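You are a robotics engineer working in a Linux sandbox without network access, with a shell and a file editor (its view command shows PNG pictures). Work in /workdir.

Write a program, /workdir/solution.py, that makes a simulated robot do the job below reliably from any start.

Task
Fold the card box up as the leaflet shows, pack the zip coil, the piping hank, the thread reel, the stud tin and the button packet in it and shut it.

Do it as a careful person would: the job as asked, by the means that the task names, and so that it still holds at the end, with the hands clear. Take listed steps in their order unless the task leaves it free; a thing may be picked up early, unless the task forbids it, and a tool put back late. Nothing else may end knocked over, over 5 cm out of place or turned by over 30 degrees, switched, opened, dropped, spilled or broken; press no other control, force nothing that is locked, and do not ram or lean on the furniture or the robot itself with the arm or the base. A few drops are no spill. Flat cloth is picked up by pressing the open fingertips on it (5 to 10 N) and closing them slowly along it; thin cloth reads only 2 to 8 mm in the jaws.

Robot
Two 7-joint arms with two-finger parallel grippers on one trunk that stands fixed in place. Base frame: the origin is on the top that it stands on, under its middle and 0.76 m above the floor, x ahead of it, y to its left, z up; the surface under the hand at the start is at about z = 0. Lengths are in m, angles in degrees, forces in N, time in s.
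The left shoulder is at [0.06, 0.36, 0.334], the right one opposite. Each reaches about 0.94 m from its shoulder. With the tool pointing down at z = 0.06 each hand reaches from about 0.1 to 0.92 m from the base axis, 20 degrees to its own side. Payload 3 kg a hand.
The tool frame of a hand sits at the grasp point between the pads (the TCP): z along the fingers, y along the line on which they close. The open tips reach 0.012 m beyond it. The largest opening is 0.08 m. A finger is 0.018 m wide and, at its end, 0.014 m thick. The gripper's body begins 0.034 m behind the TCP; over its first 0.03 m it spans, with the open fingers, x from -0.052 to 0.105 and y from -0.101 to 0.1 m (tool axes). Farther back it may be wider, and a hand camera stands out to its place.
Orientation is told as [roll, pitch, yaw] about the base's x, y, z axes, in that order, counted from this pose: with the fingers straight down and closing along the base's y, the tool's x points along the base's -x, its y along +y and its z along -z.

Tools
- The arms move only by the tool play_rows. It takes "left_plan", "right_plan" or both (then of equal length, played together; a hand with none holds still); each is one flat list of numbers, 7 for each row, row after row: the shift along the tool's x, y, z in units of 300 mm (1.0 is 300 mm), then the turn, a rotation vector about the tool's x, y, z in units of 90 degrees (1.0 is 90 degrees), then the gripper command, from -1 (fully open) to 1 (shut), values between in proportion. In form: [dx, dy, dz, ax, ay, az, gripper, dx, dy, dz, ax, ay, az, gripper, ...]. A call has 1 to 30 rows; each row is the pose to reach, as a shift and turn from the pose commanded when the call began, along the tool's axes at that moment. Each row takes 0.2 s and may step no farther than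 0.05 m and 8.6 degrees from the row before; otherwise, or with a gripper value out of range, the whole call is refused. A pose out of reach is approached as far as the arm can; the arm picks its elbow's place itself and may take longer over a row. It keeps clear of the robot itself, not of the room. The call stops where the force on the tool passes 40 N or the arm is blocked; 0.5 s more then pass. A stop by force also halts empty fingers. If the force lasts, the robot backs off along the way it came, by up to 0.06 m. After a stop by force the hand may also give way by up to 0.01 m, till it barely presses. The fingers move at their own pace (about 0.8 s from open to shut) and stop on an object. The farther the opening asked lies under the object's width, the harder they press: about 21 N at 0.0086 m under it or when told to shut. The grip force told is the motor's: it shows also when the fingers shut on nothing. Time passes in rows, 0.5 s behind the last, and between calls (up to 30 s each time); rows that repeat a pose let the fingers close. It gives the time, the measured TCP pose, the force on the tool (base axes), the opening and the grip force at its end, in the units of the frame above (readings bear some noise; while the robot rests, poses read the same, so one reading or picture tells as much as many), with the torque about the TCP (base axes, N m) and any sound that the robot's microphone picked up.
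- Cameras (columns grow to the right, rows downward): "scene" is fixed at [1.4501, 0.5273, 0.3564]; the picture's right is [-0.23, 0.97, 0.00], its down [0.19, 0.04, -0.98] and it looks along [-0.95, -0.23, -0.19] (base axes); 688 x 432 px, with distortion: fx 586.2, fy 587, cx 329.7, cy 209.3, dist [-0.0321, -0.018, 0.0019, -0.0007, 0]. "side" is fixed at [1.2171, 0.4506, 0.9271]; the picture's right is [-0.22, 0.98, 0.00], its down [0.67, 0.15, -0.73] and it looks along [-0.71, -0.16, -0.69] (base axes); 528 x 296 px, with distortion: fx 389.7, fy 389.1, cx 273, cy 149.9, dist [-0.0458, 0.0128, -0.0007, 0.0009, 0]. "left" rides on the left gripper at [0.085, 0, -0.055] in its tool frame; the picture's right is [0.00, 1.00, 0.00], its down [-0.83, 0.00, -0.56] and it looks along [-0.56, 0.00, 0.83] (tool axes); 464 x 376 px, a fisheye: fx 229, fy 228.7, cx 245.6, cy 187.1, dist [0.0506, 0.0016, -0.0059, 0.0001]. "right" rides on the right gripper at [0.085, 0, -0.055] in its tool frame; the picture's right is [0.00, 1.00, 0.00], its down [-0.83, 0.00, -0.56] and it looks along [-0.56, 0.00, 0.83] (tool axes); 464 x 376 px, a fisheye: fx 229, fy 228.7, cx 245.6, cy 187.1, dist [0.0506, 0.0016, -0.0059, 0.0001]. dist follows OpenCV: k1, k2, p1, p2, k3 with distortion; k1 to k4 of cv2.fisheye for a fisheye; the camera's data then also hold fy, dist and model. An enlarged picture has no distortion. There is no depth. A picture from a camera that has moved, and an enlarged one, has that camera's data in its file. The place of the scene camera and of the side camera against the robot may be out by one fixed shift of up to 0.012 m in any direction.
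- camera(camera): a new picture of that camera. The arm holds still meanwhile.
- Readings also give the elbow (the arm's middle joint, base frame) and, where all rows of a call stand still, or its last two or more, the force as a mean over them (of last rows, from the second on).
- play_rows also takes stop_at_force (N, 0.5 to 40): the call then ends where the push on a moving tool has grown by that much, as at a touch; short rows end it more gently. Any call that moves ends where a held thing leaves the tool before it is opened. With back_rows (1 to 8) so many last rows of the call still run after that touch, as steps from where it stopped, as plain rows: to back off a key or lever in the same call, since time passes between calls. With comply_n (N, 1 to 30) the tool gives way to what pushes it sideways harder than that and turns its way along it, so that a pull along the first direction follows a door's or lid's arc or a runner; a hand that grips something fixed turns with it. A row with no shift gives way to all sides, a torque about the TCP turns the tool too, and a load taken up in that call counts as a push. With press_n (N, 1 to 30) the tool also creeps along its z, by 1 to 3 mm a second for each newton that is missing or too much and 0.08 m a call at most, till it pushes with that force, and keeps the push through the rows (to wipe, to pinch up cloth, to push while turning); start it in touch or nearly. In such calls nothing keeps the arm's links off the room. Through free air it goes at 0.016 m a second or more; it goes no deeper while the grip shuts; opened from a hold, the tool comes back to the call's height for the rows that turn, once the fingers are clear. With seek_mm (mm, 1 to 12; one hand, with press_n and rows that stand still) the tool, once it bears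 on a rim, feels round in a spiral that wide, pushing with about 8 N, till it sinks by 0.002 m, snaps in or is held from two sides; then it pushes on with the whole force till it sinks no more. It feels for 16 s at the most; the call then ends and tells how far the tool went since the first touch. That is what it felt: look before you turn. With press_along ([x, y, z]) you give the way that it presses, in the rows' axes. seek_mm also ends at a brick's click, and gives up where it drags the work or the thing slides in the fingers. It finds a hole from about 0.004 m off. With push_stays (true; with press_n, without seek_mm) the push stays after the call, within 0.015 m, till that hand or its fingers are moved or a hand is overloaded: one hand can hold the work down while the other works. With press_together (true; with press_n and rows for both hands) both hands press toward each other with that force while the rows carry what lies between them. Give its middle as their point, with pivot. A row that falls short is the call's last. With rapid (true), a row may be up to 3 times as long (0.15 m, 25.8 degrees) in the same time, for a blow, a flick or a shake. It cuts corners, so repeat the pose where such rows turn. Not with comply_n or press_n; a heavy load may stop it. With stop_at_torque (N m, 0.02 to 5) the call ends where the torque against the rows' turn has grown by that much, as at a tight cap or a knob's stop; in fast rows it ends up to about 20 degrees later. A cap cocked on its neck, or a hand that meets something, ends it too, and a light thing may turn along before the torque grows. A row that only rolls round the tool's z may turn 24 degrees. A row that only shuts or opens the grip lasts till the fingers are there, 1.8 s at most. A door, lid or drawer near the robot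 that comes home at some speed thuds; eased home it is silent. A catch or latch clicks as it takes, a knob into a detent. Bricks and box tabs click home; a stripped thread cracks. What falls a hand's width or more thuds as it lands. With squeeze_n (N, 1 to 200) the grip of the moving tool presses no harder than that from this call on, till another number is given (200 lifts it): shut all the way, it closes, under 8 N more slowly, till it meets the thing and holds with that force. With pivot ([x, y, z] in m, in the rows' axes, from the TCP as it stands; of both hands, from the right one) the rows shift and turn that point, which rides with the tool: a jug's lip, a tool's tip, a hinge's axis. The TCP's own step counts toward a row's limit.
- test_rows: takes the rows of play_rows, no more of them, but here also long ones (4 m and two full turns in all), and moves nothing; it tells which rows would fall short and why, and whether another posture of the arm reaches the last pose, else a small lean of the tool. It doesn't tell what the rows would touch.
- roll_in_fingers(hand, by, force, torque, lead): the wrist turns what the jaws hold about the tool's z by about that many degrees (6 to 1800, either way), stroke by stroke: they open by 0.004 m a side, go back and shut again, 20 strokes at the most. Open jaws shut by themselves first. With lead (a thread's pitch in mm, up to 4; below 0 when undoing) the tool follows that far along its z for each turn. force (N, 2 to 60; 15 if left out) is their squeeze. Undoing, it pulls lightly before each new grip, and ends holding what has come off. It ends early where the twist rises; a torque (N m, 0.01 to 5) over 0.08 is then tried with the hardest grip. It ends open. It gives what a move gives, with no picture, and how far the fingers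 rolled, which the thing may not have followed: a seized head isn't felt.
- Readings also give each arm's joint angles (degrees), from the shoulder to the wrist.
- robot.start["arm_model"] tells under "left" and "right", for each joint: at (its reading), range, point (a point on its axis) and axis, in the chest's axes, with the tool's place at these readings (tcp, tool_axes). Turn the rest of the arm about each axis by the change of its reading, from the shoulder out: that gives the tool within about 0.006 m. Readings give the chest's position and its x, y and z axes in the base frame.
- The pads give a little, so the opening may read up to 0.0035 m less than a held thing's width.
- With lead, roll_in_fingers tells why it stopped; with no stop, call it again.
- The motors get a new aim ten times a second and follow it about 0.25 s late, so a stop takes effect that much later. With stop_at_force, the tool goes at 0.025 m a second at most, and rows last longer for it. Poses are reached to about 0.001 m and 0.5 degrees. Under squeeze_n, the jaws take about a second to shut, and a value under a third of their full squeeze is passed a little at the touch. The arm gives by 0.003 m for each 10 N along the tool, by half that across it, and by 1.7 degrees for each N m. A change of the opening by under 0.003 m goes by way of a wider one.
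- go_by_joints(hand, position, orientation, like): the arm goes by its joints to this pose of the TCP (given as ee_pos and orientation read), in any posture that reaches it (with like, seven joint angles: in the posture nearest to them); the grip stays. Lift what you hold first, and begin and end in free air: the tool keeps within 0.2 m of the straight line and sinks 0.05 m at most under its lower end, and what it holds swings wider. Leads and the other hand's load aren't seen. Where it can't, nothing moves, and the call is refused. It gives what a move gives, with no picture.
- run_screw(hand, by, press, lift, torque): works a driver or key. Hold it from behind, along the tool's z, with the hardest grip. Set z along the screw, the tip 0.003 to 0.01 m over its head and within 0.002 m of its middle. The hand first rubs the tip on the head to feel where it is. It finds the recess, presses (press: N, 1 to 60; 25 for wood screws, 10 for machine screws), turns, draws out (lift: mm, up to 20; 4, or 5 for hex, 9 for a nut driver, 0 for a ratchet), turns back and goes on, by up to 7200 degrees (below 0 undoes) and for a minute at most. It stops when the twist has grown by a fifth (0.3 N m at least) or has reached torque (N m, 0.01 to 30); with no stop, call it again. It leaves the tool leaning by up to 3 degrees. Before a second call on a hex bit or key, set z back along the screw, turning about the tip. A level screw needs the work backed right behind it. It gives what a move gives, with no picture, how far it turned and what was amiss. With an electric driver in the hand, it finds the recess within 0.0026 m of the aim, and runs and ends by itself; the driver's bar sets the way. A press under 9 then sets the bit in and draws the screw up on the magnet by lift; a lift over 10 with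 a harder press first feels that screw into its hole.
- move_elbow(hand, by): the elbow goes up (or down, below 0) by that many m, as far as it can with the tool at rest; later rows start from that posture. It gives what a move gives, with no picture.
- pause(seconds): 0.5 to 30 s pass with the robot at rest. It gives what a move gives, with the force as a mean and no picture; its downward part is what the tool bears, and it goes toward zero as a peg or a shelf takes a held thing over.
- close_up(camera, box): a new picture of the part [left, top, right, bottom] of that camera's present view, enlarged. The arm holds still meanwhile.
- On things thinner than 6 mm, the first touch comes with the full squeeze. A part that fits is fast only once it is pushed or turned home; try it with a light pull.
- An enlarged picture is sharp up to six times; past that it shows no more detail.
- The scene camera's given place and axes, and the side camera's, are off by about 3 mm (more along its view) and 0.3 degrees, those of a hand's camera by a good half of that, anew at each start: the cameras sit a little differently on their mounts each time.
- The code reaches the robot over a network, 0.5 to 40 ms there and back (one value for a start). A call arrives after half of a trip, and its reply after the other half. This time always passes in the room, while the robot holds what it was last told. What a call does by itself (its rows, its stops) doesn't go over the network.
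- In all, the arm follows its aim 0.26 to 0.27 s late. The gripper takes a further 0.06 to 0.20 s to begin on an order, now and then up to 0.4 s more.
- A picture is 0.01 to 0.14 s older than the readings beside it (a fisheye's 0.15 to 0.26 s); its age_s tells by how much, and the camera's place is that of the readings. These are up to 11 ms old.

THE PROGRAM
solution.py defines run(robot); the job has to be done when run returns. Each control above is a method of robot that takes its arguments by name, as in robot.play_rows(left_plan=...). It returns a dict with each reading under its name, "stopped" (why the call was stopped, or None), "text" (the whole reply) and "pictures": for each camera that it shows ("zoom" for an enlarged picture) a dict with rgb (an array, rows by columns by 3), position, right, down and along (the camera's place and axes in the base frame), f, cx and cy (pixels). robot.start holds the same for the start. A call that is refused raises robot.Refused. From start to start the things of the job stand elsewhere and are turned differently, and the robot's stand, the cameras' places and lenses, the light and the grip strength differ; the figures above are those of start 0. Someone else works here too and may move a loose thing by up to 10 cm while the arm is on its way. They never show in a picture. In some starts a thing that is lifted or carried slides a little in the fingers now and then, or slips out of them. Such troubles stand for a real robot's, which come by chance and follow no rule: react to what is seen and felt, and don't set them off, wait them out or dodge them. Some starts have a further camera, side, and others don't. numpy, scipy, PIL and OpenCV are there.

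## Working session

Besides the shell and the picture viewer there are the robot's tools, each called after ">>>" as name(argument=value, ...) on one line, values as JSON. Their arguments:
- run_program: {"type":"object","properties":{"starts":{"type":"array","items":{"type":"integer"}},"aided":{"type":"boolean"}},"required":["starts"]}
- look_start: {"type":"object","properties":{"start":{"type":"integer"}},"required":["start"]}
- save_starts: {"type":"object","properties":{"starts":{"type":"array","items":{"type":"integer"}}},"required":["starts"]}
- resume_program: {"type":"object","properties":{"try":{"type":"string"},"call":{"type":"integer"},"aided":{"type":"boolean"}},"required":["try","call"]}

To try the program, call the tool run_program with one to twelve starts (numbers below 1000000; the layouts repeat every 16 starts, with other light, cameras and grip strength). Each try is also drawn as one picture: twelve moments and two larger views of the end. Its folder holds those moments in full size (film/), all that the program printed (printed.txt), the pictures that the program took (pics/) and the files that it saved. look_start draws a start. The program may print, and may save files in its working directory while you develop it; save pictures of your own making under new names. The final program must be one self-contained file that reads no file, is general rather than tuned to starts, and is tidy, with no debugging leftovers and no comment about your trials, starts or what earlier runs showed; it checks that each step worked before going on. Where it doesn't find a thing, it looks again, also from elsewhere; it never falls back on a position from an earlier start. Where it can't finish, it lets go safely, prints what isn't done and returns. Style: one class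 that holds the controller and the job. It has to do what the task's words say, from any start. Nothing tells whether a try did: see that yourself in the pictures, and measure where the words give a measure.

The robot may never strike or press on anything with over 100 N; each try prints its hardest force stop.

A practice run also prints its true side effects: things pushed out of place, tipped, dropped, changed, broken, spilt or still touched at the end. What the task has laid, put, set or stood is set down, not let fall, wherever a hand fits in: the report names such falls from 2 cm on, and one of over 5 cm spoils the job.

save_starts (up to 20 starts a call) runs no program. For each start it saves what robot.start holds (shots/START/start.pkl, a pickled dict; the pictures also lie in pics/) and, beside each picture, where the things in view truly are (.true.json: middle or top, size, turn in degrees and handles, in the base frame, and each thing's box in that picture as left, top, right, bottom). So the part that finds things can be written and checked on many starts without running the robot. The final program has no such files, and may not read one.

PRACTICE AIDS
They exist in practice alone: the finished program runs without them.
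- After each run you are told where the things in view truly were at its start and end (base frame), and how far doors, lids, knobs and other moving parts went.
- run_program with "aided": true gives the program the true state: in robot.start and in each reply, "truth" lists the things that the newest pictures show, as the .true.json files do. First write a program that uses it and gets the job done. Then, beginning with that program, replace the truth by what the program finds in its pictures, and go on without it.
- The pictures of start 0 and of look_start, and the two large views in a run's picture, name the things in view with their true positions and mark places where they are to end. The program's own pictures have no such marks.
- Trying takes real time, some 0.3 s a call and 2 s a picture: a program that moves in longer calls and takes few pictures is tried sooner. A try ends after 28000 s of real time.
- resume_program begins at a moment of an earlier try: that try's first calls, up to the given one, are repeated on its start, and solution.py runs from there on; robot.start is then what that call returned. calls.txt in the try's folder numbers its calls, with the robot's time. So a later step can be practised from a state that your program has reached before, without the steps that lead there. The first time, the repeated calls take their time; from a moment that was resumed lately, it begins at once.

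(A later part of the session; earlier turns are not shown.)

>>> run_program(starts=[48,49,50,51,52,53,55,56,57,58,60,61], aided=true)

```text
start 48: the program ran to its end; ended at 472 s after 268 calls; force stops 1, the hardest at 41 N; side effects: none; picture: runs/074_start48/film.png
truly, at the start (base frame, m): card box middle [0.252, 0.255, 0.002], turned 87.0 degrees; zip coil middle [0.609, 0.349, 0.017], turned 171.0 degrees; card box inside top [0.251, 0.255, 0.003], turned 87.0 degrees; piping hank middle [0.595, 0.26, 0.016], turned 171.0 degrees; thread reel middle [0.528, 0.322, 0.018], turned 171.0 degrees; stud tin middle [0.512, 0.213, 0.015], turned 171.0 degrees; button packet middle [0.58, 0.166, 0.016], turned 171.0 degrees; notions tray middle [0.559, 0.266, 0.006], turned 171.0 degrees; card box left front ear middle [0.359, 0.122, 0.002], turned to -0.0 degrees (shut 90.0, open 0.0); card box inner wall middle [0.425, 0.247, 0.002], turned to -0.0 degrees (shut 90.0, open 0.0); leaflet middle [0.301, -0.117, 0.133], turned 172.0 degrees; card box wall top middle [0.395, 0.248, 0.002], turned to -0.0 degrees (shut 90.0, open 0.0); card box right front ear middle [0.371, 0.377, 0.002], turned to -0.0 degrees (shut 90.0, open 0.0); card box front wall middle [0.366, 0.249, 0.002], turned to -0.0 degrees (shut 90.0, open 0.0); card box right side middle [0.258, 0.383, 0.002], turned to 0.0 degrees (shut 90.0, open 0.0); iron heat dial middle [0.92, -0.035, 0.087], turned to 0.0 degrees (shut 0.0, open 270.0)
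truly, at the end (base frame, m): card box middle [0.316, 0.283, 0.002], turned 6.0 degrees; zip coil middle [0.609, 0.349, 0.017], turned 171.0 degrees; card box inside top [0.316, 0.284, 0.003], turned 6.0 degrees; piping hank middle [0.595, 0.26, 0.016], turned 171.0 degrees; thread reel middle [0.528, 0.322, 0.018], turned 171.0 degrees; stud tin middle [0.512, 0.213, 0.015], turned 171.0 degrees; button packet middle [0.58, 0.166, 0.016], turned 171.0 degrees; card box inner wall middle [0.331, 0.139, 0.064], turned to 1.4 degrees (shut 90.0, open 0.0); card box wall top middle [0.33, 0.155, 0.039], turned to 14.6 degrees (shut 90.0, open 0.0); card box left back ear middle [0.231, 0.355, 0.032], turned to 93.8 degrees (shut 90.0, open 0.0); card box back wall middle [0.303, 0.395, 0.002], turned to 0.3 degrees (shut 90.0, open 0.0); card box front wall middle [0.327, 0.176, 0.019], turned to 40.8 degrees (shut 90.0, open 0.0); card box right back ear middle [0.383, 0.371, 0.032], turned to 94.1 degrees (shut 90.0, open 0.0); card box left side middle [0.211, 0.271, 0.028], turned to 82.4 degrees (shut 90.0, open 0.0); card box left front ear middle [0.249, 0.185, 0.032], turned to 77.8 degrees (shut 90.0, open 0.0); card box right front ear middle [0.402, 0.202, 0.032], turned to 77.2 degrees (shut 90.0, open 0.0)
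truly, parts that move: card box left front ear turns from 90 (shut) to 0 (open) degrees: -0 at the start, -62.1 to 149.7 on the way, 77.8 at the end; card box inner wall turns from 90 (shut) to 0 (open) degrees: -0 at the start, -0.4 to 14.8 on the way, 1.4 at the end; card box wall top turns from 90 (shut) to 0 (open) degrees: -0 at the start, -0.2 to 31.2 on the way, 14.6 at the end; card box right front ear turns from 90 (shut) to 0 (open) degrees: -0 at the start, -66.5 to 150 on the way, 77.2 at the end; card box front wall turns from 90 (shut) to 0 (open) degrees: -0 at the start, -1.4 to 85.6 on the way, 40.8 at the end; card box right side turns from 90 (shut) to 0 (open) degrees: 0 at the start, 0 to 158.2 on the way, 81.8 at the end; iron heat dial turns from 0 (shut) to 270 (open) degrees: 0 at the start, 0 to 0 on the way, 0 at the end; card box left side turns from 90 (shut) to 0 (open) degrees: 0 at the start, 0 to 158.6 on the way, 82.4 at the end
TypeError: can't multiply sequence by non-int of type 'numpy.bool'

start 49: the program ran to its end; ended at 447 s after 273 calls; force stops 2, the hardest at 42 N; side effects: none; picture: runs/074_start49/film.png
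truly, at the start (base frame, m): card box middle [0.25, 0.243, 0.002], turned 95.0 degrees; zip coil middle [0.519, 0.179, 0.017], turned -3.0 degrees; card box inside top [0.248, 0.243, 0.003], turned 95.0 degrees; piping hank middle [0.524, 0.269, 0.016], turned -3.0 degrees; thread reel middle [0.597, 0.215, 0.018], turned -3.0 degrees; stud tin middle [0.601, 0.325, 0.015], turned -3.0 degrees; button packet middle [0.529, 0.364, 0.016], turned -3.0 degrees; leaflet middle [0.406, -0.085, 0.133], turned 166.0 degrees; card box right front ear middle [0.352, 0.379, 0.002], turned to -0.0 degrees (shut 90.0, open 0.0); card box left front ear middle [0.372, 0.124, 0.002], turned to -0.0 degrees (shut 90.0, open 0.0); notions tray middle [0.56, 0.267, 0.006], turned -3.0 degrees; card box right side middle [0.24, 0.371, 0.002], turned to 0.0 degrees (shut 90.0, open 0.0); card box inner wall middle [0.422, 0.257, 0.002], turned to -0.0 degrees (shut 90.0, open 0.0); card box wall top middle [0.393, 0.254, 0.002], turned to -0.0 degrees (shut 90.0, open 0.0); card box front wall middle [0.363, 0.252, 0.002], turned to -0.0 degrees (shut 90.0, open 0.0); card box left side middle [0.26, 0.115, 0.002], turned to 0.0 degrees (shut 90.0, open 0.0)
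truly, at the end (base frame, m): card box middle [0.331, 0.341, 0.002], turned 6.0 degrees; zip coil middle [0.519, 0.179, 0.017], turned -3.0 degrees; card box inside top [0.331, 0.343, 0.003], turned 6.0 degrees; piping hank middle [0.524, 0.269, 0.016], turned -3.0 degrees; thread reel middle [0.597, 0.215, 0.018], turned -3.0 degrees; stud tin middle [0.601, 0.325, 0.015], turned -3.0 degrees; button packet middle [0.529, 0.364, 0.016], turned -3.0 degrees; card box inner wall middle [0.347, 0.197, 0.063], turned to 2.8 degrees (shut 90.0, open 0.0); card box wall top middle [0.345, 0.213, 0.039], turned to 14.5 degrees (shut 90.0, open 0.0); card box left back ear middle [0.246, 0.414, 0.032], turned to 94.1 degrees (shut 90.0, open 0.0); card box back wall middle [0.318, 0.454, 0.002], turned to 0.2 degrees (shut 90.0, open 0.0); card box front wall middle [0.342, 0.235, 0.019], turned to 40.3 degrees (shut 90.0, open 0.0); card box right back ear middle [0.399, 0.43, 0.033], turned to 94.9 degrees (shut 90.0, open 0.0); card box left side middle [0.226, 0.33, 0.028], turned to 82.0 degrees (shut 90.0, open 0.0); card box left front ear middle [0.264, 0.244, 0.032], turned to 77.2 degrees (shut 90.0, open 0.0); card box right front ear middle [0.418, 0.261, 0.033], turned to 76.8 degrees (shut 90.0, open 0.0)
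truly, parts that move: card box right front ear turns from 90 (shut) to 0 (open) degrees: -0 at the start, -34.1 to 149.5 on the way, 76.8 at the end; card box left front ear turns from 90 (shut) to 0 (open) degrees: -0 at the start, -61.2 to 148.7 on the way, 77.2 at the end; card box right side turns from 90 (shut) to 0 (open) degrees: 0 at the start, 0 to 150.2 on the way, 79.4 at the end; card box inner wall turns from 90 (shut) to 0 (open) degrees: -0 at the start, -0.1 to 15.3 on the way, 2.8 at the end; card box wall top turns from 90 (shut) to 0 (open) degrees: -0 at the start, -0.3 to 33.1 on the way, 14.5 at the end; card box front wall turns from 90 (shut) to 0 (open) degrees: -0 at the start, -1 to 84.9 on the way, 40.3 at the end; card box left side turns from 90 (shut) to 0 (open) degrees: 0 at the start, 0 to 158.1 on the way, 82 at the end; card box left back ear turns from 90 (shut) to 0 (open) degrees: 0 at the start, -68.6 to 172 on the way, 94.1 at the end
TypeError: can't multiply sequence by non-int of type 'numpy.bool'

start 50: the program ran to its end; ended at 431 s after 252 calls; force stops 0; side effects: none; picture: runs/074_start50/film.png
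truly, at the start (base frame, m): card box middle [0.235, 0.299, 0.002], turned 91.0 degrees; zip coil middle [0.607, 0.293, 0.017], turned -179.0 degrees; card box inside top [0.233, 0.299, 0.003], turned 91.0 degrees; piping hank middle [0.609, 0.203, 0.016], turned -179.0 degrees; thread reel middle [0.532, 0.252, 0.018], turned -179.0 degrees; stud tin middle [0.536, 0.142, 0.015], turned -179.0 degrees; button packet middle [0.611, 0.108, 0.016], turned -179.0 degrees; card box right front ear middle [0.345, 0.429, 0.002], turned to -0.0 degrees (shut 90.0, open 0.0); card box right side middle [0.232, 0.427, 0.002], turned to -0.0 degrees (shut 90.0, open 0.0); card box inner wall middle [0.407, 0.302, 0.002], turned to -0.0 degrees (shut 90.0, open 0.0); card box wall top middle [0.378, 0.302, 0.002], turned to -0.0 degrees (shut 90.0, open 0.0); notions tray middle [0.573, 0.203, 0.006], turned -179.0 degrees; card box front wall middle [0.348, 0.301, 0.002], turned to -0.0 degrees (shut 90.0, open 0.0); card box right back ear middle [0.12, 0.424, 0.002], turned to 0.0 degrees (shut 90.0, open 0.0); card box left front ear middle [0.35, 0.173, 0.002], turned to -0.0 degrees (shut 90.0, open 0.0); iron heat dial middle [0.92, -0.035, 0.087], turned to 0.0 degrees (shut 0.0, open 270.0)
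truly, at the end (base frame, m): card box middle [0.345, 0.281, 0.002], turned 6.0 degrees; zip coil middle [0.607, 0.293, 0.017], turned -179.0 degrees; card box inside top [0.345, 0.283, 0.003], turned 6.0 degrees; piping hank middle [0.609, 0.203, 0.016], turned -179.0 degrees; thread reel middle [0.532, 0.252, 0.018], turned -179.0 degrees; stud tin middle [0.536, 0.142, 0.015], turned -179.0 degrees; button packet middle [0.611, 0.108, 0.016], turned -179.0 degrees; card box inner wall middle [0.361, 0.137, 0.063], turned to 2.8 degrees (shut 90.0, open 0.0); card box wall top middle [0.359, 0.153, 0.039], turned to 15.5 degrees (shut 90.0, open 0.0); card box left back ear middle [0.261, 0.353, 0.032], turned to 94.7 degrees (shut 90.0, open 0.0); card box right back ear middle [0.413, 0.37, 0.032], turned to 94.5 degrees (shut 90.0, open 0.0); card box back wall middle [0.333, 0.394, 0.002], turned to 0.4 degrees (shut 90.0, open 0.0); card box front wall middle [0.357, 0.175, 0.019], turned to 40.0 degrees (shut 90.0, open 0.0); card box left side middle [0.241, 0.27, 0.028], turned to 82.2 degrees (shut 90.0, open 0.0); card box right side middle [0.45, 0.293, 0.028], turned to 81.7 degrees (shut 90.0, open 0.0); card box left front ear middle [0.279, 0.184, 0.032], turned to 77.3 degrees (shut 90.0, open 0.0)
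truly, parts that move: card box right front ear turns from 90 (shut) to 0 (open) degrees: -0 at the start, -64.2 to 150.3 on the way, 77 at the end; card box right side turns from 90 (shut) to 0 (open) degrees: -0 at the start, -0 to 159.5 on the way, 81.7 at the end; card box inner wall turns from 90 (shut) to 0 (open) degrees: -0 at the start, -0.2 to 15.1 on the way, 2.8 at the end; card box wall top turns from 90 (shut) to 0 (open) degrees: -0 at the start, -0.2 to 28.2 on the way, 15.5 at the end; card box front wall turns from 90 (shut) to 0 (open) degrees: -0 at the start, -2.2 to 84 on the way, 40 at the end; card box right back ear turns from 90 (shut) to 0 (open) degrees: 0 at the start, -73.1 to 172 on the way, 94.5 at the end; card box left front ear turns from 90 (shut) to 0 (open) degrees: -0 at the start, -62.3 to 149.3 on the way, 77.3 at the end; iron heat dial turns from 0 (shut) to 270 (open) degrees: 0 at the start, 0 to 0 on the way, 0 at the end
TypeError: can't multiply sequence by non-int of type 'numpy.bool'

start 51: the program ran to its end; ended at 481 s after 280 calls; force stops 1, the hardest at 40 N; side effects: none; picture: runs/074_start51/film.png
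truly, at the start (base frame, m): card box middle [0.242, 0.19, 0.002], turned 101.0 degrees; zip coil middle [0.516, 0.099, 0.017], turned -5.0 degrees; card box inside top [0.24, 0.189, 0.003], turned 101.0 degrees; piping hank middle [0.523, 0.189, 0.016], turned -5.0 degrees; thread reel middle [0.595, 0.133, 0.018], turned -5.0 degrees; stud tin middle [0.602, 0.242, 0.015], turned -5.0 degrees; button packet middle [0.531, 0.283, 0.016], turned -5.0 degrees; card box right front ear middle [0.329, 0.336, 0.002], turned to -0.0 degrees (shut 90.0, open 0.0); card box inner wall middle [0.412, 0.221, 0.002], turned to -0.0 degrees (shut 90.0, open 0.0); card box wall top middle [0.383, 0.216, 0.002], turned to -0.0 degrees (shut 90.0, open 0.0); card box front wall middle [0.353, 0.211, 0.002], turned to -0.0 degrees (shut 90.0, open 0.0); card box right side middle [0.218, 0.316, 0.002], turned to 0.0 degrees (shut 90.0, open 0.0); notions tray middle [0.559, 0.186, 0.006], turned -5.0 degrees; leaflet middle [0.35, -0.106, 0.133], turned -175.0 degrees; card box left front ear middle [0.376, 0.085, 0.002], turned to -0.0 degrees (shut 90.0, open 0.0); card box right back ear middle [0.108, 0.295, 0.002], turned to 0.0 degrees (shut 90.0, open 0.0)
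truly, at the end (base frame, m): card box middle [0.282, 0.251, 0.002], turned -23.0 degrees; zip coil middle [0.516, 0.099, 0.017], turned -5.0 degrees; card box inside top [0.283, 0.253, 0.003], turned -23.0 degrees; piping hank middle [0.523, 0.189, 0.016], turned -5.0 degrees; thread reel middle [0.595, 0.133, 0.018], turned -5.0 degrees; stud tin middle [0.602, 0.242, 0.015], turned -5.0 degrees; button packet middle [0.531, 0.283, 0.016], turned -5.0 degrees; card box inner wall middle [0.225, 0.118, 0.064], turned to 2.8 degrees (shut 90.0, open 0.0); card box left back ear middle [0.245, 0.357, 0.032], turned to 92.2 degrees (shut 90.0, open 0.0); card box wall top middle [0.231, 0.133, 0.039], turned to 14.4 degrees (shut 90.0, open 0.0); card box left side middle [0.186, 0.293, 0.028], turned to 82.1 degrees (shut 90.0, open 0.0); card box back wall middle [0.327, 0.355, 0.002], turned to 0.1 degrees (shut 90.0, open 0.0); card box left front ear middle [0.176, 0.199, 0.032], turned to 77.4 degrees (shut 90.0, open 0.0); card box right back ear middle [0.385, 0.294, 0.033], turned to 96.0 degrees (shut 90.0, open 0.0); card box front wall middle [0.24, 0.153, 0.019], turned to 40.6 degrees (shut 90.0, open 0.0); card box right side middle [0.38, 0.209, 0.028], turned to 80.2 degrees (shut 90.0, open 0.0)
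truly, parts that move: card box right front ear turns from 90 (shut) to 0 (open) degrees: -0 at the start, -48.5 to 149.3 on the way, 76.6 at the end; card box inner wall turns from 90 (shut) to 0 (open) degrees: -0 at the start, -0 to 15.1 on the way, 2.8 at the end; card box wall top turns from 90 (shut) to 0 (open) degrees: -0 at the start, -0.3 to 29.3 on the way, 14.4 at the end; card box front wall turns from 90 (shut) to 0 (open) degrees: -0 at the start, -0.2 to 85.3 on the way, 40.6 at the end; card box right side turns from 90 (shut) to 0 (open) degrees: 0 at the start, 0 to 153.7 on the way, 80.2 at the end; card box left front ear turns from 90 (shut) to 0 (open) degrees: -0 at the start, -74.3 to 149.5 on the way, 77.4 at the end; card box right back ear turns from 90 (shut) to 0 (open) degrees: 0 at the start, -54.1 to 172 on the way, 96 at the end; card box left back ear turns from 90 (shut) to 0 (open) degrees: 0 at the start, -73.3 to 172 on the way, 92.2 at the end
TypeError: can't multiply sequence by non-int of type 'numpy.bool'

start 52: the program ran to its end; ended at 423 s after 263 calls; force stops 1, the hardest at 41 N; side effects: none; picture: runs/074_start52/film.png
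truly, at the start (base frame, m): card box middle [0.279, 0.179, 0.002], turned 112.0 degrees; zip coil middle [0.6, 0.366, 0.017], turned -175.0 degrees; card box inside top [0.278, 0.178, 0.003], turned 112.0 degrees; piping hank middle [0.607, 0.276, 0.016], turned -175.0 degrees; thread reel middle [0.527, 0.32, 0.018], turned -175.0 degrees; stud tin middle [0.538, 0.211, 0.015], turned -175.0 degrees; button packet middle [0.615, 0.182, 0.016], turned -175.0 degrees; card box left front ear middle [0.432, 0.103, 0.002], turned to -0.0 degrees (shut 90.0, open 0.0); leaflet middle [0.391, -0.145, 0.133], turned 172.0 degrees; card box left side middle [0.328, 0.06, 0.002], turned to 0.0 degrees (shut 90.0, open 0.0); card box inner wall middle [0.439, 0.245, 0.002], turned to -0.0 degrees (shut 90.0, open 0.0); card box wall top middle [0.412, 0.233, 0.002], turned to -0.0 degrees (shut 90.0, open 0.0); card box front wall middle [0.384, 0.222, 0.002], turned to -0.0 degrees (shut 90.0, open 0.0); notions tray middle [0.571, 0.274, 0.006], turned -175.0 degrees; card box right front ear middle [0.335, 0.34, 0.002], turned to -0.0 degrees (shut 90.0, open 0.0); card box left back ear middle [0.224, 0.018, 0.002], turned to 0.0 degrees (shut 90.0, open 0.0)
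truly, at the end (base frame, m): card box middle [0.318, 0.178, 0.002], turned 42.0 degrees; zip coil middle [0.6, 0.366, 0.017], turned -175.0 degrees; card box inside top [0.317, 0.179, 0.003], turned 42.0 degrees; piping hank middle [0.607, 0.276, 0.016], turned -175.0 degrees; thread reel middle [0.527, 0.32, 0.018], turned -175.0 degrees; stud tin middle [0.538, 0.211, 0.015], turned -175.0 degrees; button packet middle [0.615, 0.182, 0.016], turned -175.0 degrees; card box inner wall middle [0.417, 0.068, 0.06], turned to 1.4 degrees (shut 90.0, open 0.0); card box wall top middle [0.406, 0.08, 0.036], turned to 18.3 degrees (shut 90.0, open 0.0); card box right back ear middle [0.32, 0.289, 0.032], turned to 94.5 degrees (shut 90.0, open 0.0); card box left back ear middle [0.207, 0.187, 0.032], turned to 93.7 degrees (shut 90.0, open 0.0); card box back wall middle [0.242, 0.262, 0.002], turned to 0.1 degrees (shut 90.0, open 0.0); card box front wall middle [0.391, 0.098, 0.017], turned to 36.1 degrees (shut 90.0, open 0.0); card box left front ear middle [0.321, 0.06, 0.032], turned to 77.0 degrees (shut 90.0, open 0.0); card box left side middle [0.24, 0.107, 0.028], turned to 82.0 degrees (shut 90.0, open 0.0); card box right side middle [0.396, 0.249, 0.028], turned to 81.5 degrees (shut 90.0, open 0.0)
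truly, parts that move: card box left front ear turns from 90 (shut) to 0 (open) degrees: -0 at the start, -77.9 to 150.3 on the way, 77 at the end; card box left side turns from 90 (shut) to 0 (open) degrees: 0 at the start, 0 to 161 on the way, 82 at the end; card box inner wall turns from 90 (shut) to 0 (open) degrees: -0 at the start, -1.1 to 14.5 on the way, 1.4 at the end; card box wall top turns from 90 (shut) to 0 (open) degrees: -0 at the start, -0.2 to 39.1 on the way, 18.3 at the end; card box front wall turns from 90 (shut) to 0 (open) degrees: -0 at the start, -3 to 76.5 on the way, 36.1 at the end; card box right front ear turns from 90 (shut) to 0 (open) degrees: -0 at the start, -68.6 to 149.1 on the way, 86.8 at the end; card box left back ear turns from 90 (shut) to 0 (open) degrees: 0 at the start, -72.9 to 172 on the way, 93.7 at the end; card box right side turns from 90 (shut) to 0 (open) degrees: 0 at the start, 0 to 158.7 on the way, 81.5 at the end
TypeError: can't multiply sequence by non-int of type 'numpy.bool'

start 53: the program ran to its end; ended at 53 s after 25 calls; force stops 0; side effects: none; picture: runs/074_start53/film.png
truly, at the start (base frame, m): card box middle [0.252, 0.215, 0.002], turned 62.0 degrees; zip coil middle [0.52, 0.127, 0.017], turned 2.0 degrees; card box inside top [0.25, 0.216, 0.003], turned 62.0 degrees; piping hank middle [0.517, 0.217, 0.016], turned 2.0 degrees; thread reel middle [0.594, 0.169, 0.018], turned 2.0 degrees; stud tin middle [0.589, 0.279, 0.015], turned 2.0 degrees; button packet middle [0.513, 0.312, 0.016], turned 2.0 degrees; notions tray middle [0.553, 0.218, 0.006], turned 2.0 degrees; card box inner wall middle [0.405, 0.136, 0.002], turned to -0.0 degrees (shut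 90.0, open 0.0); leaflet middle [0.313, -0.113, 0.133], turned 166.0 degrees; card box wall top middle [0.379, 0.149, 0.002], turned to -0.0 degrees (shut 90.0, open 0.0); card box right side middle [0.311, 0.329, 0.002], turned to 0.0 degrees (shut 90.0, open 0.0); card box front wall middle [0.352, 0.163, 0.002], turned to -0.0 degrees (shut 90.0, open 0.0); card box right front ear middle [0.411, 0.277, 0.002], turned to -0.0 degrees (shut 90.0, open 0.0); iron heat dial middle [0.92, -0.035, 0.087], turned to 0.0 degrees (shut 0.0, open 270.0); card box left front ear middle [0.292, 0.05, 0.002], turned to -0.0 degrees (shut 90.0, open 0.0)
truly, at the end (base frame, m): card box middle [0.252, 0.215, 0.002], turned 62.0 degrees; zip coil middle [0.52, 0.127, 0.017], turned 2.0 degrees; card box inside top [0.25, 0.216, 0.003], turned 62.0 degrees; piping hank middle [0.517, 0.217, 0.016], turned 2.0 degrees; thread reel middle [0.594, 0.169, 0.018], turned 2.0 degrees; stud tin middle [0.589, 0.279, 0.015], turned 2.0 degrees; button packet middle [0.513, 0.312, 0.016], turned 2.0 degrees; card box wall top middle [0.379, 0.149, 0.002], turned to -0.0 degrees (shut 90.0, open 0.0); card box front wall middle [0.352, 0.163, 0.002], turned to -0.0 degrees (shut 90.0, open 0.0); card box inner wall middle [0.405, 0.136, 0.002], turned to -0.0 degrees (shut 90.0, open 0.0); card box right front ear middle [0.411, 0.277, 0.002], turned to -0.0 degrees (shut 90.0, open 0.0); card box left front ear middle [0.292, 0.05, 0.002], turned to -0.0 degrees (shut 90.0, open 0.0); notions tray middle [0.553, 0.218, 0.006], turned 2.0 degrees; card box right side middle [0.311, 0.329, 0.002], turned to 0.0 degrees (shut 90.0, open 0.0); leaflet middle [0.313, -0.113, 0.133], turned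 166.0 degrees; card box left side middle [0.193, 0.102, 0.002], turned to 0.0 degrees (shut 90.0, open 0.0)
truly, parts that move: card box inner wall turns from 90 (shut) to 0 (open) degrees: -0 at the start, -0 to -0 on the way, -0 at the end; card box wall top turns from 90 (shut) to 0 (open) degrees: -0 at the start, -0 to -0 on the way, -0 at the end; card box right side turns from 90 (shut) to 0 (open) degrees: 0 at the start, 0 to 0 on the way, 0 at the end; card box front wall turns from 90 (shut) to 0 (open) degrees: -0 at the start, -0 to -0 on the way, -0 at the end; card box right front ear turns from 90 (shut) to 0 (open) degrees: -0 at the start, -0 to -0 on the way, -0 at the end; iron heat dial turns from 0 (shut) to 270 (open) degrees: 0 at the start, 0 to 0 on the way, 0 at the end; card box left front ear turns from 90 (shut) to 0 (open) degrees: -0 at the start, -0 to -0 on the way, -0 at the end; card box left side turns from 90 (shut) to 0 (open) degrees: 0 at the start, 0 to 0 on the way, 0 at the end
Stopped: the stud tin wasn't found. Not done: finding the things, folding the left side, f

start 55: the program ran to its end; ended at 376 s after 215 calls; force stops 0; side effects: none; picture: runs/074_start55/film.png
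truly, at the start (base frame, m): card box middle [0.264, 0.223, 0.002], turned 107.0 degrees; zip coil middle [0.663, 0.121, 0.017], turned 29.0 degrees; card box inside top [0.263, 0.222, 0.003], turned 107.0 degrees; piping hank middle [0.619, 0.2, 0.016], turned 29.0 degrees; thread reel middle [0.71, 0.193, 0.018], turned 29.0 degrees; stud tin middle [0.655, 0.288, 0.015], turned 29.0 degrees; button packet middle [0.573, 0.283, 0.016], turned 29.0 degrees; card box right front ear middle [0.334, 0.378, 0.002], turned to -0.0 degrees (shut 90.0, open 0.0); leaflet middle [0.324, -0.156, 0.133], turned 174.0 degrees; card box inner wall middle [0.429, 0.274, 0.002], turned to -0.0 degrees (shut 90.0, open 0.0); card box left front ear middle [0.41, 0.134, 0.002], turned to -0.0 degrees (shut 90.0, open 0.0); card box wall top middle [0.401, 0.265, 0.002], turned to -0.0 degrees (shut 90.0, open 0.0); notions tray middle [0.651, 0.217, 0.006], turned 29.0 degrees; card box front wall middle [0.372, 0.256, 0.002], turned to -0.0 degrees (shut 90.0, open 0.0); iron heat dial middle [0.92, -0.035, 0.087], turned to 0.0 degrees (shut 0.0, open 270.0); card box right side middle [0.226, 0.345, 0.002], turned to 0.0 degrees (shut 90.0, open 0.0)
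truly, at the end (base frame, m): card box middle [0.407, 0.205, 0.002], turned 30.0 degrees; zip coil middle [0.663, 0.121, 0.017], turned 29.0 degrees; card box inside top [0.406, 0.206, 0.003], turned 30.0 degrees; piping hank middle [0.619, 0.2, 0.016], turned 29.0 degrees; thread reel middle [0.71, 0.193, 0.018], turned 29.0 degrees; stud tin middle [0.655, 0.288, 0.015], turned 29.0 degrees; button packet middle [0.573, 0.283, 0.016], turned 29.0 degrees; card box inner wall middle [0.48, 0.079, 0.063], turned to 1.4 degrees (shut 90.0, open 0.0); card box wall top middle [0.472, 0.093, 0.039], turned to 15.0 degrees (shut 90.0, open 0.0); card box left back ear middle [0.3, 0.236, 0.032], turned to 95.1 degrees (shut 90.0, open 0.0); card box right back ear middle [0.432, 0.313, 0.032], turned to 94.7 degrees (shut 90.0, open 0.0); card box back wall middle [0.35, 0.303, 0.002], turned to 0.1 degrees (shut 90.0, open 0.0); card box front wall middle [0.461, 0.113, 0.019], turned to 40.1 degrees (shut 90.0, open 0.0); card box left side middle [0.316, 0.152, 0.028], turned to 82.1 degrees (shut 90.0, open 0.0); card box right side middle [0.498, 0.258, 0.028], turned to 82.0 degrees (shut 90.0, open 0.0); card box left front ear middle [0.386, 0.089, 0.032], turned to 77.3 degrees (shut 90.0, open 0.0)
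truly, parts that move: card box right front ear turns from 90 (shut) to 0 (open) degrees: -0 at the start, -74.2 to 149.4 on the way, 88.5 at the end; card box inner wall turns from 90 (shut) to 0 (open) degrees: -0 at the start, -0.5 to 14.8 on the way, 1.4 at the end; card box left front ear turns from 90 (shut) to 0 (open) degrees: -0 at the start, -61.3 to 149.4 on the way, 77.3 at the end; card box wall top turns from 90 (shut) to 0 (open) degrees: -0 at the start, -0.3 to 31.2 on the way, 15 at the end; card box front wall turns from 90 (shut) to 0 (open) degrees: -0 at the start, -3.5 to 84.3 on the way, 40.1 at the end; iron heat dial turns from 0 (shut) to 270 (open) degrees: 0 at the start, 0 to 0 on the way, 0 at the end; card box right side turns from 90 (shut) to 0 (open) degrees: 0 at the start, 0 to 161.5 on the way, 82 at the end; card box left side turns from 90 (shut) to 0 (open) degrees: 0 at the start, 0 to 158.2 on the way, 82.1 at the end
TypeError: can't multiply sequence by non-int of type 'numpy.bool'

start 56: the program ran to its end; ended at 429 s after 253 calls; force stops 1, the hardest at 40 N; side effects: none; picture: runs/074_start56/film.png
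truly, at the start (base frame, m): card box middle [0.26, 0.236, 0.002], turned 61.0 degrees; zip coil middle [0.584, 0.345, 0.017], turned -175.0 degrees; card box inside top [0.259, 0.236, 0.003], turned 61.0 degrees; piping hank middle [0.592, 0.256, 0.016], turned -175.0 degrees; thread reel middle [0.512, 0.298, 0.018], turned -175.0 degrees; stud tin middle [0.524, 0.189, 0.015], turned -175.0 degrees; button packet middle [0.601, 0.161, 0.016], turned -175.0 degrees; notions tray middle [0.557, 0.252, 0.006], turned -174.0 degrees; card box inner wall middle [0.411, 0.151, 0.002], turned to -0.0 degrees (shut 90.0, open 0.0); card box right side middle [0.323, 0.347, 0.002], turned to 0.0 degrees (shut 90.0, open 0.0); card box wall top middle [0.385, 0.165, 0.002], turned to -0.0 degrees (shut 90.0, open 0.0); card box right front ear middle [0.421, 0.292, 0.002], turned to -0.0 degrees (shut 90.0, open 0.0); card box right back ear middle [0.225, 0.402, 0.002], turned to 0.0 degrees (shut 90.0, open 0.0); card box front wall middle [0.359, 0.18, 0.002], turned to -0.0 degrees (shut 90.0, open 0.0); leaflet middle [0.374, -0.169, 0.133], turned 166.0 degrees; card box left front ear middle [0.295, 0.069, 0.002], turned to -0.0 degrees (shut 90.0, open 0.0)
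truly, at the end (base frame, m): card box middle [0.331, 0.176, 0.002], turned 24.0 degrees; zip coil middle [0.586, 0.346, 0.017], turned -175.0 degrees; card box inside top [0.331, 0.178, 0.003], turned 24.0 degrees; piping hank middle [0.594, 0.257, 0.016], turned -175.0 degrees; thread reel middle [0.514, 0.299, 0.018], turned -175.0 degrees; stud tin middle [0.526, 0.19, 0.015], turned -175.0 degrees; button packet middle [0.603, 0.162, 0.016], turned -175.0 degrees; card box inner wall middle [0.391, 0.042, 0.062], turned to 1.4 degrees (shut 90.0, open 0.0); card box right back ear middle [0.368, 0.281, 0.032], turned to 94.3 degrees (shut 90.0, open 0.0); card box wall top middle [0.384, 0.057, 0.038], turned to 15.6 degrees (shut 90.0, open 0.0); card box right side middle [0.427, 0.219, 0.028], turned to 81.7 degrees (shut 90.0, open 0.0); card box back wall middle [0.285, 0.279, 0.002], turned to 0.2 degrees (shut 90.0, open 0.0); card box right front ear middle [0.438, 0.125, 0.032], turned to 76.5 degrees (shut 90.0, open 0.0); card box front wall middle [0.375, 0.078, 0.018], turned to 38.7 degrees (shut 90.0, open 0.0); card box left back ear middle [0.228, 0.219, 0.032], turned to 93.8 degrees (shut 90.0, open 0.0); card box left front ear middle [0.298, 0.063, 0.032], turned to 76.8 degrees (shut 90.0, open 0.0)
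truly, parts that move: card box inner wall turns from 90 (shut) to 0 (open) degrees: -0 at the start, -0.3 to 14.9 on the way, 1.4 at the end; card box right side turns from 90 (shut) to 0 (open) degrees: 0 at the start, 0 to 161.5 on the way, 81.7 at the end; card box wall top turns from 90 (shut) to 0 (open) degrees: -0 at the start, -0.3 to 32.3 on the way, 15.6 at the end; card box right front ear turns from 90 (shut) to 0 (open) degrees: -0 at the start, -73.4 to 149.3 on the way, 76.5 at the end; card box right back ear turns from 90 (shut) to 0 (open) degrees: 0 at the start, -78.9 to 172 on the way, 94.3 at the end; card box front wall turns from 90 (shut) to 0 (open) degrees: -0 at the start, -1.6 to 81.3 on the way, 38.7 at the end; card box left front ear turns from 90 (shut) to 0 (open) degrees: -0 at the start, -77.8 to 149.7 on the way, 76.8 at the end; card box left side turns from 90 (shut) to 0 (open) degrees: 0 at the start, 0 to 161 on the way, 81.8 at the end
TypeError: can't multiply sequence by non-int of type 'numpy.bool'

start 57: the program ran to its end; ended at 445 s after 253 calls; force stops 1, the hardest at 41 N; side effects: none; picture: runs/074_start57/film.png
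truly, at the start (base frame, m): card box middle [0.23, 0.189, 0.002], turned 89.0 degrees; zip coil middle [0.608, 0.345, 0.017], turned 177.0 degrees; card box inside top [0.228, 0.189, 0.003], turned 89.0 degrees; piping hank middle [0.604, 0.255, 0.016], turned 177.0 degrees; thread reel middle [0.53, 0.308, 0.018], turned 177.0 degrees; stud tin middle [0.527, 0.198, 0.015], turned 177.0 degrees; button packet middle [0.599, 0.16, 0.016], turned 177.0 degrees; leaflet middle [0.377, -0.113, 0.133], turned -165.0 degrees; card box right front ear middle [0.344, 0.316, 0.002], turned to -0.0 degrees (shut 90.0, open 0.0); notions tray middle [0.568, 0.257, 0.006], turned 177.0 degrees; iron heat dial middle [0.92, -0.035, 0.087], turned to 0.0 degrees (shut 0.0, open 270.0); card box right side middle [0.231, 0.317, 0.002], turned to 0.0 degrees (shut 90.0, open 0.0); card box inner wall middle [0.403, 0.188, 0.002], turned to -0.0 degrees (shut 90.0, open 0.0); card box left front ear middle [0.341, 0.06, 0.002], turned to -0.0 degrees (shut 90.0, open 0.0); iron middle [0.92, -0.02, 0.084], turned -90.0 degrees; card box wall top middle [0.373, 0.188, 0.002], turned to -0.0 degrees (shut 90.0, open 0.0)
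truly, at the end (base frame, m): card box middle [0.361, 0.297, 0.002], turned -6.0 degrees; zip coil middle [0.608, 0.345, 0.017], turned 177.0 degrees; card box inside top [0.361, 0.299, 0.003], turned -6.0 degrees; piping hank middle [0.604, 0.255, 0.016], turned 177.0 degrees; thread reel middle [0.53, 0.308, 0.018], turned 177.0 degrees; stud tin middle [0.527, 0.198, 0.015], turned 177.0 degrees; button packet middle [0.599, 0.16, 0.016], turned 177.0 degrees; card box inner wall middle [0.345, 0.153, 0.063], turned to 1.4 degrees (shut 90.0, open 0.0); card box left back ear middle [0.294, 0.385, 0.032], turned to 96.2 degrees (shut 90.0, open 0.0); card box wall top middle [0.347, 0.169, 0.038], turned to 15.1 degrees (shut 90.0, open 0.0); card box back wall middle [0.373, 0.41, 0.002], turned to 0.1 degrees (shut 90.0, open 0.0); card box front wall middle [0.349, 0.191, 0.019], turned to 40.0 degrees (shut 90.0, open 0.0); card box right back ear middle [0.447, 0.369, 0.033], turned to 94.8 degrees (shut 90.0, open 0.0); card box left side middle [0.257, 0.309, 0.028], turned to 82.6 degrees (shut 90.0, open 0.0); card box right front ear middle [0.429, 0.2, 0.033], turned to 77.0 degrees (shut 90.0, open 0.0); card box left front ear middle [0.275, 0.217, 0.032], turned to 77.7 degrees (shut 90.0, open 0.0)
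truly, parts that move: card box right front ear turns from 90 (shut) to 0 (open) degrees: -0 at the start, -48.9 to 150.1 on the way, 77 at the end; iron heat dial turns from 0 (shut) to 270 (open) degrees: 0 at the start, 0 to 0 on the way, 0 at the end; card box right side turns from 90 (shut) to 0 (open) degrees: 0 at the start, 0 to 154.1 on the way, 80 at the end; card box inner wall turns from 90 (shut) to 0 (open) degrees: -0 at the start, -0.6 to 14.5 on the way, 1.4 at the end; card box left front ear turns from 90 (shut) to 0 (open) degrees: -0 at the start, -77.4 to 149.7 on the way, 77.7 at the end; card box wall top turns from 90 (shut) to 0 (open) degrees: -0 at the start, -0 to 27.6 on the way, 15.1 at the end; card box left side turns from 90 (shut) to 0 (open) degrees: 0 at the start, 0 to 160.9 on the way, 82.6 at the end; card box left back ear turns from 90 (shut) to 0 (open) degrees: 0 at the start, -72 to 172 on the way, 96.2 at the end
TypeError: can't multiply sequence by non-int of type 'numpy.bool'

start 58: the program ran to its end; ended at 404 s after 239 calls; force stops 0; side effects: none; picture: runs/074_start58/film.png
truly, at the start (base frame, m): card box middle [0.253, 0.182, 0.002], turned 54.0 degrees; zip coil middle [0.577, 0.309, 0.017], turned -173.0 degrees; card box inside top [0.251, 0.183, 0.003], turned 54.0 degrees; piping hank middle [0.588, 0.22, 0.016], turned -173.0 degrees; thread reel middle [0.507, 0.26, 0.018], turned -173.0 degrees; stud tin middle [0.522, 0.151, 0.015], turned -173.0 degrees; button packet middle [0.6, 0.125, 0.016], turned -173.0 degrees; leaflet middle [0.398, -0.11, 0.133], turned -175.0 degrees; card box inner wall middle [0.392, 0.081, 0.002], turned to -0.0 degrees (shut 90.0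, open 0.0); card box wall top middle [0.369, 0.098, 0.002], turned to -0.0 degrees (shut 90.0, open 0.0); card box front wall middle [0.344, 0.115, 0.002], turned to -0.0 degrees (shut 90.0, open 0.0); card box right side middle [0.328, 0.286, 0.002], turned to 0.0 degrees (shut 90.0, open 0.0); card box right back ear middle [0.236, 0.351, 0.002], turned to 0.0 degrees (shut 90.0, open 0.0); notions tray middle [0.552, 0.215, 0.006], turned -173.0 degrees; card box left front ear middle [0.269, 0.012, 0.002], turned to -0.0 degrees (shut 90.0, open 0.0); card box right front ear middle [0.419, 0.22, 0.002], turned to -0.0 degrees (shut 90.0, open 0.0)
truly, at the end (base frame, m): card box middle [0.346, 0.312, 0.002], turned 6.0 degrees; zip coil middle [0.577, 0.309, 0.017], turned -173.0 degrees; card box inside top [0.346, 0.313, 0.003], turned 6.0 degrees; piping hank middle [0.588, 0.22, 0.016], turned -173.0 degrees; thread reel middle [0.507, 0.26, 0.018], turned -173.0 degrees; stud tin middle [0.522, 0.151, 0.015], turned -173.0 degrees; button packet middle [0.6, 0.125, 0.016], turned -173.0 degrees; card box inner wall middle [0.361, 0.167, 0.063], turned to 1.4 degrees (shut 90.0, open 0.0); card box wall top middle [0.36, 0.183, 0.038], turned to 16.5 degrees (shut 90.0, open 0.0); card box left back ear middle [0.262, 0.384, 0.032], turned to 94.4 degrees (shut 90.0, open 0.0); card box back wall middle [0.334, 0.424, 0.002], turned to -0.0 degrees (shut 90.0, open 0.0); card box front wall middle [0.357, 0.205, 0.019], turned to 39.6 degrees (shut 90.0, open 0.0); card box right back ear middle [0.413, 0.4, 0.032], turned to 95.0 degrees (shut 90.0, open 0.0); card box left side middle [0.241, 0.3, 0.028], turned to 82.6 degrees (shut 90.0, open 0.0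); card box right front ear middle [0.432, 0.231, 0.032], turned to 76.9 degrees (shut 90.0, open 0.0); card box left front ear middle [0.279, 0.215, 0.032], turned to 77.6 degrees (shut 90.0, open 0.0)
truly, parts that move: card box inner wall turns from 90 (shut) to 0 (open) degrees: -0 at the start, -0.6 to 14.8 on the way, 1.4 at the end; card box wall top turns from 90 (shut) to 0 (open) degrees: -0 at the start, -0.2 to 28.3 on the way, 16.5 at the end; card box front wall turns from 90 (shut) to 0 (open) degrees: -0 at the start, -1.8 to 83.9 on the way, 39.6 at the end; card box right side turns from 90 (shut) to 0 (open) degrees: 0 at the start, 0 to 159.4 on the way, 81.9 at the end; card box right back ear turns from 90 (shut) to 0 (open) degrees: 0 at the start, -72.8 to 172 on the way, 95 at the end; card box left front ear turns from 90 (shut) to 0 (open) degrees: -0 at the start, -77.7 to 149.9 on the way, 77.6 at the end; card box right front ear turns from 90 (shut) to 0 (open) degrees: -0 at the start, -64.1 to 149.7 on the way, 76.9 at the end; card box left side turns from 90 (shut) to 0 (open) degrees: 0 at the start, 0 to 160.9 on the way, 82.6 at the end
TypeError: can't multiply sequence by non-int of type 'numpy.bool'

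start 60: the program ran to its end; ended at 375 s after 222 calls; force stops 0; side effects: none; picture: runs/074_start60/film.png
truly, at the start (base frame, m): card box middle [0.241, 0.289, 0.002], turned 104.0 degrees; zip coil middle [0.58, 0.237, 0.017], turned -110.0 degrees; card box inside top [0.239, 0.289, 0.003], turned 104.0 degrees; piping hank middle [0.665, 0.207, 0.016], turned -110.0 degrees; thread reel middle [0.592, 0.152, 0.018], turned -110.0 degrees; stud tin middle [0.697, 0.117, 0.015], turned -110.0 degrees; button packet middle [0.755, 0.175, 0.016], turned -110.0 degrees; leaflet middle [0.407, -0.137, 0.133], turned 171.0 degrees; card box inner wall middle [0.408, 0.331, 0.002], turned to -0.0 degrees (shut 90.0, open 0.0); card box right front ear middle [0.319, 0.441, 0.002], turned to -0.0 degrees (shut 90.0, open 0.0); card box wall top middle [0.38, 0.324, 0.002], turned to -0.0 degrees (shut 90.0, open 0.0); card box front wall middle [0.351, 0.317, 0.002], turned to -0.0 degrees (shut 90.0, open 0.0); notions tray middle [0.653, 0.173, 0.006], turned -110.0 degrees; card box left front ear middle [0.38, 0.192, 0.002], turned to -0.0 degrees (shut 90.0, open 0.0); card box right side middle [0.21, 0.414, 0.002], turned to 0.0 degrees (shut 90.0, open 0.0); card box left side middle [0.271, 0.165, 0.002], turned to 0.0 degrees (shut 90.0, open 0.0)
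truly, at the end (base frame, m): card box middle [0.467, 0.403, 0.002], turned 121.0 degrees; zip coil middle [0.58, 0.237, 0.017], turned -110.0 degrees; card box inside top [0.466, 0.402, 0.003], turned 121.0 degrees; piping hank middle [0.665, 0.207, 0.016], turned -110.0 degrees; thread reel middle [0.592, 0.152, 0.018], turned -110.0 degrees; stud tin middle [0.697, 0.117, 0.015], turned -110.0 degrees; button packet middle [0.755, 0.175, 0.016], turned -110.0 degrees; card box inner wall middle [0.593, 0.477, 0.062], turned to 1.4 degrees (shut 90.0, open 0.0); card box wall top middle [0.58, 0.469, 0.037], turned to 19.3 degrees (shut 90.0, open 0.0); card box right back ear middle [0.358, 0.427, 0.032], turned to 93.4 degrees (shut 90.0, open 0.0); card box left back ear middle [0.436, 0.296, 0.032], turned to 94.4 degrees (shut 90.0, open 0.0); card box back wall middle [0.37, 0.345, 0.002], turned to 0.1 degrees (shut 90.0, open 0.0); card box front wall middle [0.56, 0.457, 0.018], turned to 37.4 degrees (shut 90.0, open 0.0); card box right side middle [0.414, 0.493, 0.028], turned to 81.4 degrees (shut 90.0, open 0.0); card box left side middle [0.521, 0.312, 0.028], turned to 81.9 degrees (shut 90.0, open 0.0); card box left front ear middle [0.584, 0.382, 0.032], turned to 76.8 degrees (shut 90.0, open 0.0)
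truly, parts that move: card box inner wall turns from 90 (shut) to 0 (open) degrees: -0 at the start, -1.3 to 14.7 on the way, 1.4 at the end; card box right front ear turns from 90 (shut) to 0 (open) degrees: -0 at the start, -78.9 to 149.5 on the way, 87.4 at the end; card box wall top turns from 90 (shut) to 0 (open) degrees: -0 at the start, -0.1 to 36.4 on the way, 19.3 at the end; card box front wall turns from 90 (shut) to 0 (open) degrees: -0 at the start, -3.2 to 79.5 on the way, 37.4 at the end; card box left front ear turns from 90 (shut) to 0 (open) degrees: -0 at the start, -61.4 to 148.9 on the way, 76.8 at the end; card box right side turns from 90 (shut) to 0 (open) degrees: 0 at the start, -0.6 to 161.9 on the way, 81.4 at the end; card box left side turns from 90 (shut) to 0 (open) degrees: 0 at the start, 0 to 158.4 on the way, 81.9 at the end; card box left back ear turns from 90 (shut) to 0 (open) degrees: 0 at the start, -69.8 to 172 on the way, 94.4 at the end
TypeError: can't multiply sequence by non-int of type 'numpy.bool'

start 61: the program ran to its end; ended at 506 s after 324 calls; force stops 3, the hardest at 40 N; side effects: none; picture: runs/074_start61/film.png
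truly, at the start (base frame, m): card box middle [0.302, 0.236, 0.002], turned 93.0 degrees; zip coil middle [0.623, 0.38, 0.017], turned -142.0 degrees; card box inside top [0.3, 0.236, 0.003], turned 93.0 degrees; piping hank middle [0.678, 0.309, 0.016], turned -142.0 degrees; thread reel middle [0.588, 0.302, 0.018], turned -142.0 degrees; stud tin middle [0.657, 0.217, 0.015], turned -142.0 degrees; button packet middle [0.737, 0.234, 0.016], turned -142.0 degrees; leaflet middle [0.381, -0.038, 0.133], turned -167.0 degrees; card box left front ear middle [0.421, 0.114, 0.002], turned to -0.0 degrees (shut 90.0, open 0.0); card box right front ear middle [0.408, 0.37, 0.002], turned to -0.0 degrees (shut 90.0, open 0.0); card box right side middle [0.295, 0.364, 0.002], turned to 0.0 degrees (shut 90.0, open 0.0); card box inner wall middle [0.474, 0.245, 0.002], turned to -0.0 degrees (shut 90.0, open 0.0); card box wall top middle [0.445, 0.244, 0.002], turned to -0.0 degrees (shut 90.0, open 0.0); notions tray middle [0.65, 0.287, 0.006], turned -142.0 degrees; card box front wall middle [0.415, 0.242, 0.002], turned to -0.0 degrees (shut 90.0, open 0.0); card box right back ear middle [0.183, 0.358, 0.002], turned to 0.0 degrees (shut 90.0, open 0.0)
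truly, at the end (base frame, m): card box middle [0.362, 0.343, 0.002], turned -24.0 degrees; zip coil middle [0.623, 0.38, 0.017], turned -142.0 degrees; card box inside top [0.363, 0.344, 0.003], turned -24.0 degrees; piping hank middle [0.678, 0.309, 0.016], turned -142.0 degrees; thread reel middle [0.588, 0.302, 0.018], turned -142.0 degrees; stud tin middle [0.657, 0.216, 0.015], turned -142.0 degrees; button packet middle [0.737, 0.234, 0.016], turned -142.0 degrees; card box inner wall middle [0.303, 0.21, 0.063], turned to 1.4 degrees (shut 90.0, open 0.0); card box wall top middle [0.31, 0.225, 0.038], turned to 15.1 degrees (shut 90.0, open 0.0); card box right back ear middle [0.465, 0.386, 0.032], turned to 94.9 degrees (shut 90.0, open 0.0); card box left back ear middle [0.325, 0.448, 0.032], turned to 95.1 degrees (shut 90.0, open 0.0); card box back wall middle [0.408, 0.446, 0.002], turned to 0.3 degrees (shut 90.0, open 0.0); card box front wall middle [0.319, 0.245, 0.019], turned to 39.9 degrees (shut 90.0, open 0.0); card box right side middle [0.458, 0.3, 0.028], turned to 82.0 degrees (shut 90.0, open 0.0); card box left side middle [0.266, 0.386, 0.028], turned to 81.7 degrees (shut 90.0, open 0.0); card box left front ear middle [0.255, 0.292, 0.032], turned to 76.7 degrees (shut 90.0, open 0.0)
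truly, parts that move: card box left front ear turns from 90 (shut) to 0 (open) degrees: -0 at the start, -67.9 to 149.3 on the way, 76.7 at the end; card box right front ear turns from 90 (shut) to 0 (open) degrees: -0 at the start, -66.1 to 149.1 on the way, 77.1 at the end; card box right side turns from 90 (shut) to 0 (open) degrees: 0 at the start, 0 to 160 on the way, 82 at the end; card box inner wall turns from 90 (shut) to 0 (open) degrees: -0 at the start, -0.6 to 14.9 on the way, 1.4 at the end; card box wall top turns from 90 (shut) to 0 (open) degrees: -0 at the start, -0.2 to 27.7 on the way, 15.1 at the end; card box front wall turns from 90 (shut) to 0 (open) degrees: -0 at the start, -1.5 to 84.2 on the way, 39.9 at the end; card box right back ear turns from 90 (shut) to 0 (open) degrees: 0 at the start, -74.8 to 172 on the way, 94.9 at the end; card box left side turns from 90 (shut) to 0 (open) degrees: 0 at the start, 0 to 157.8 on the way, 81.7 at the end
TypeError: can't multiply sequence by non-int of type 'numpy.bool'
```

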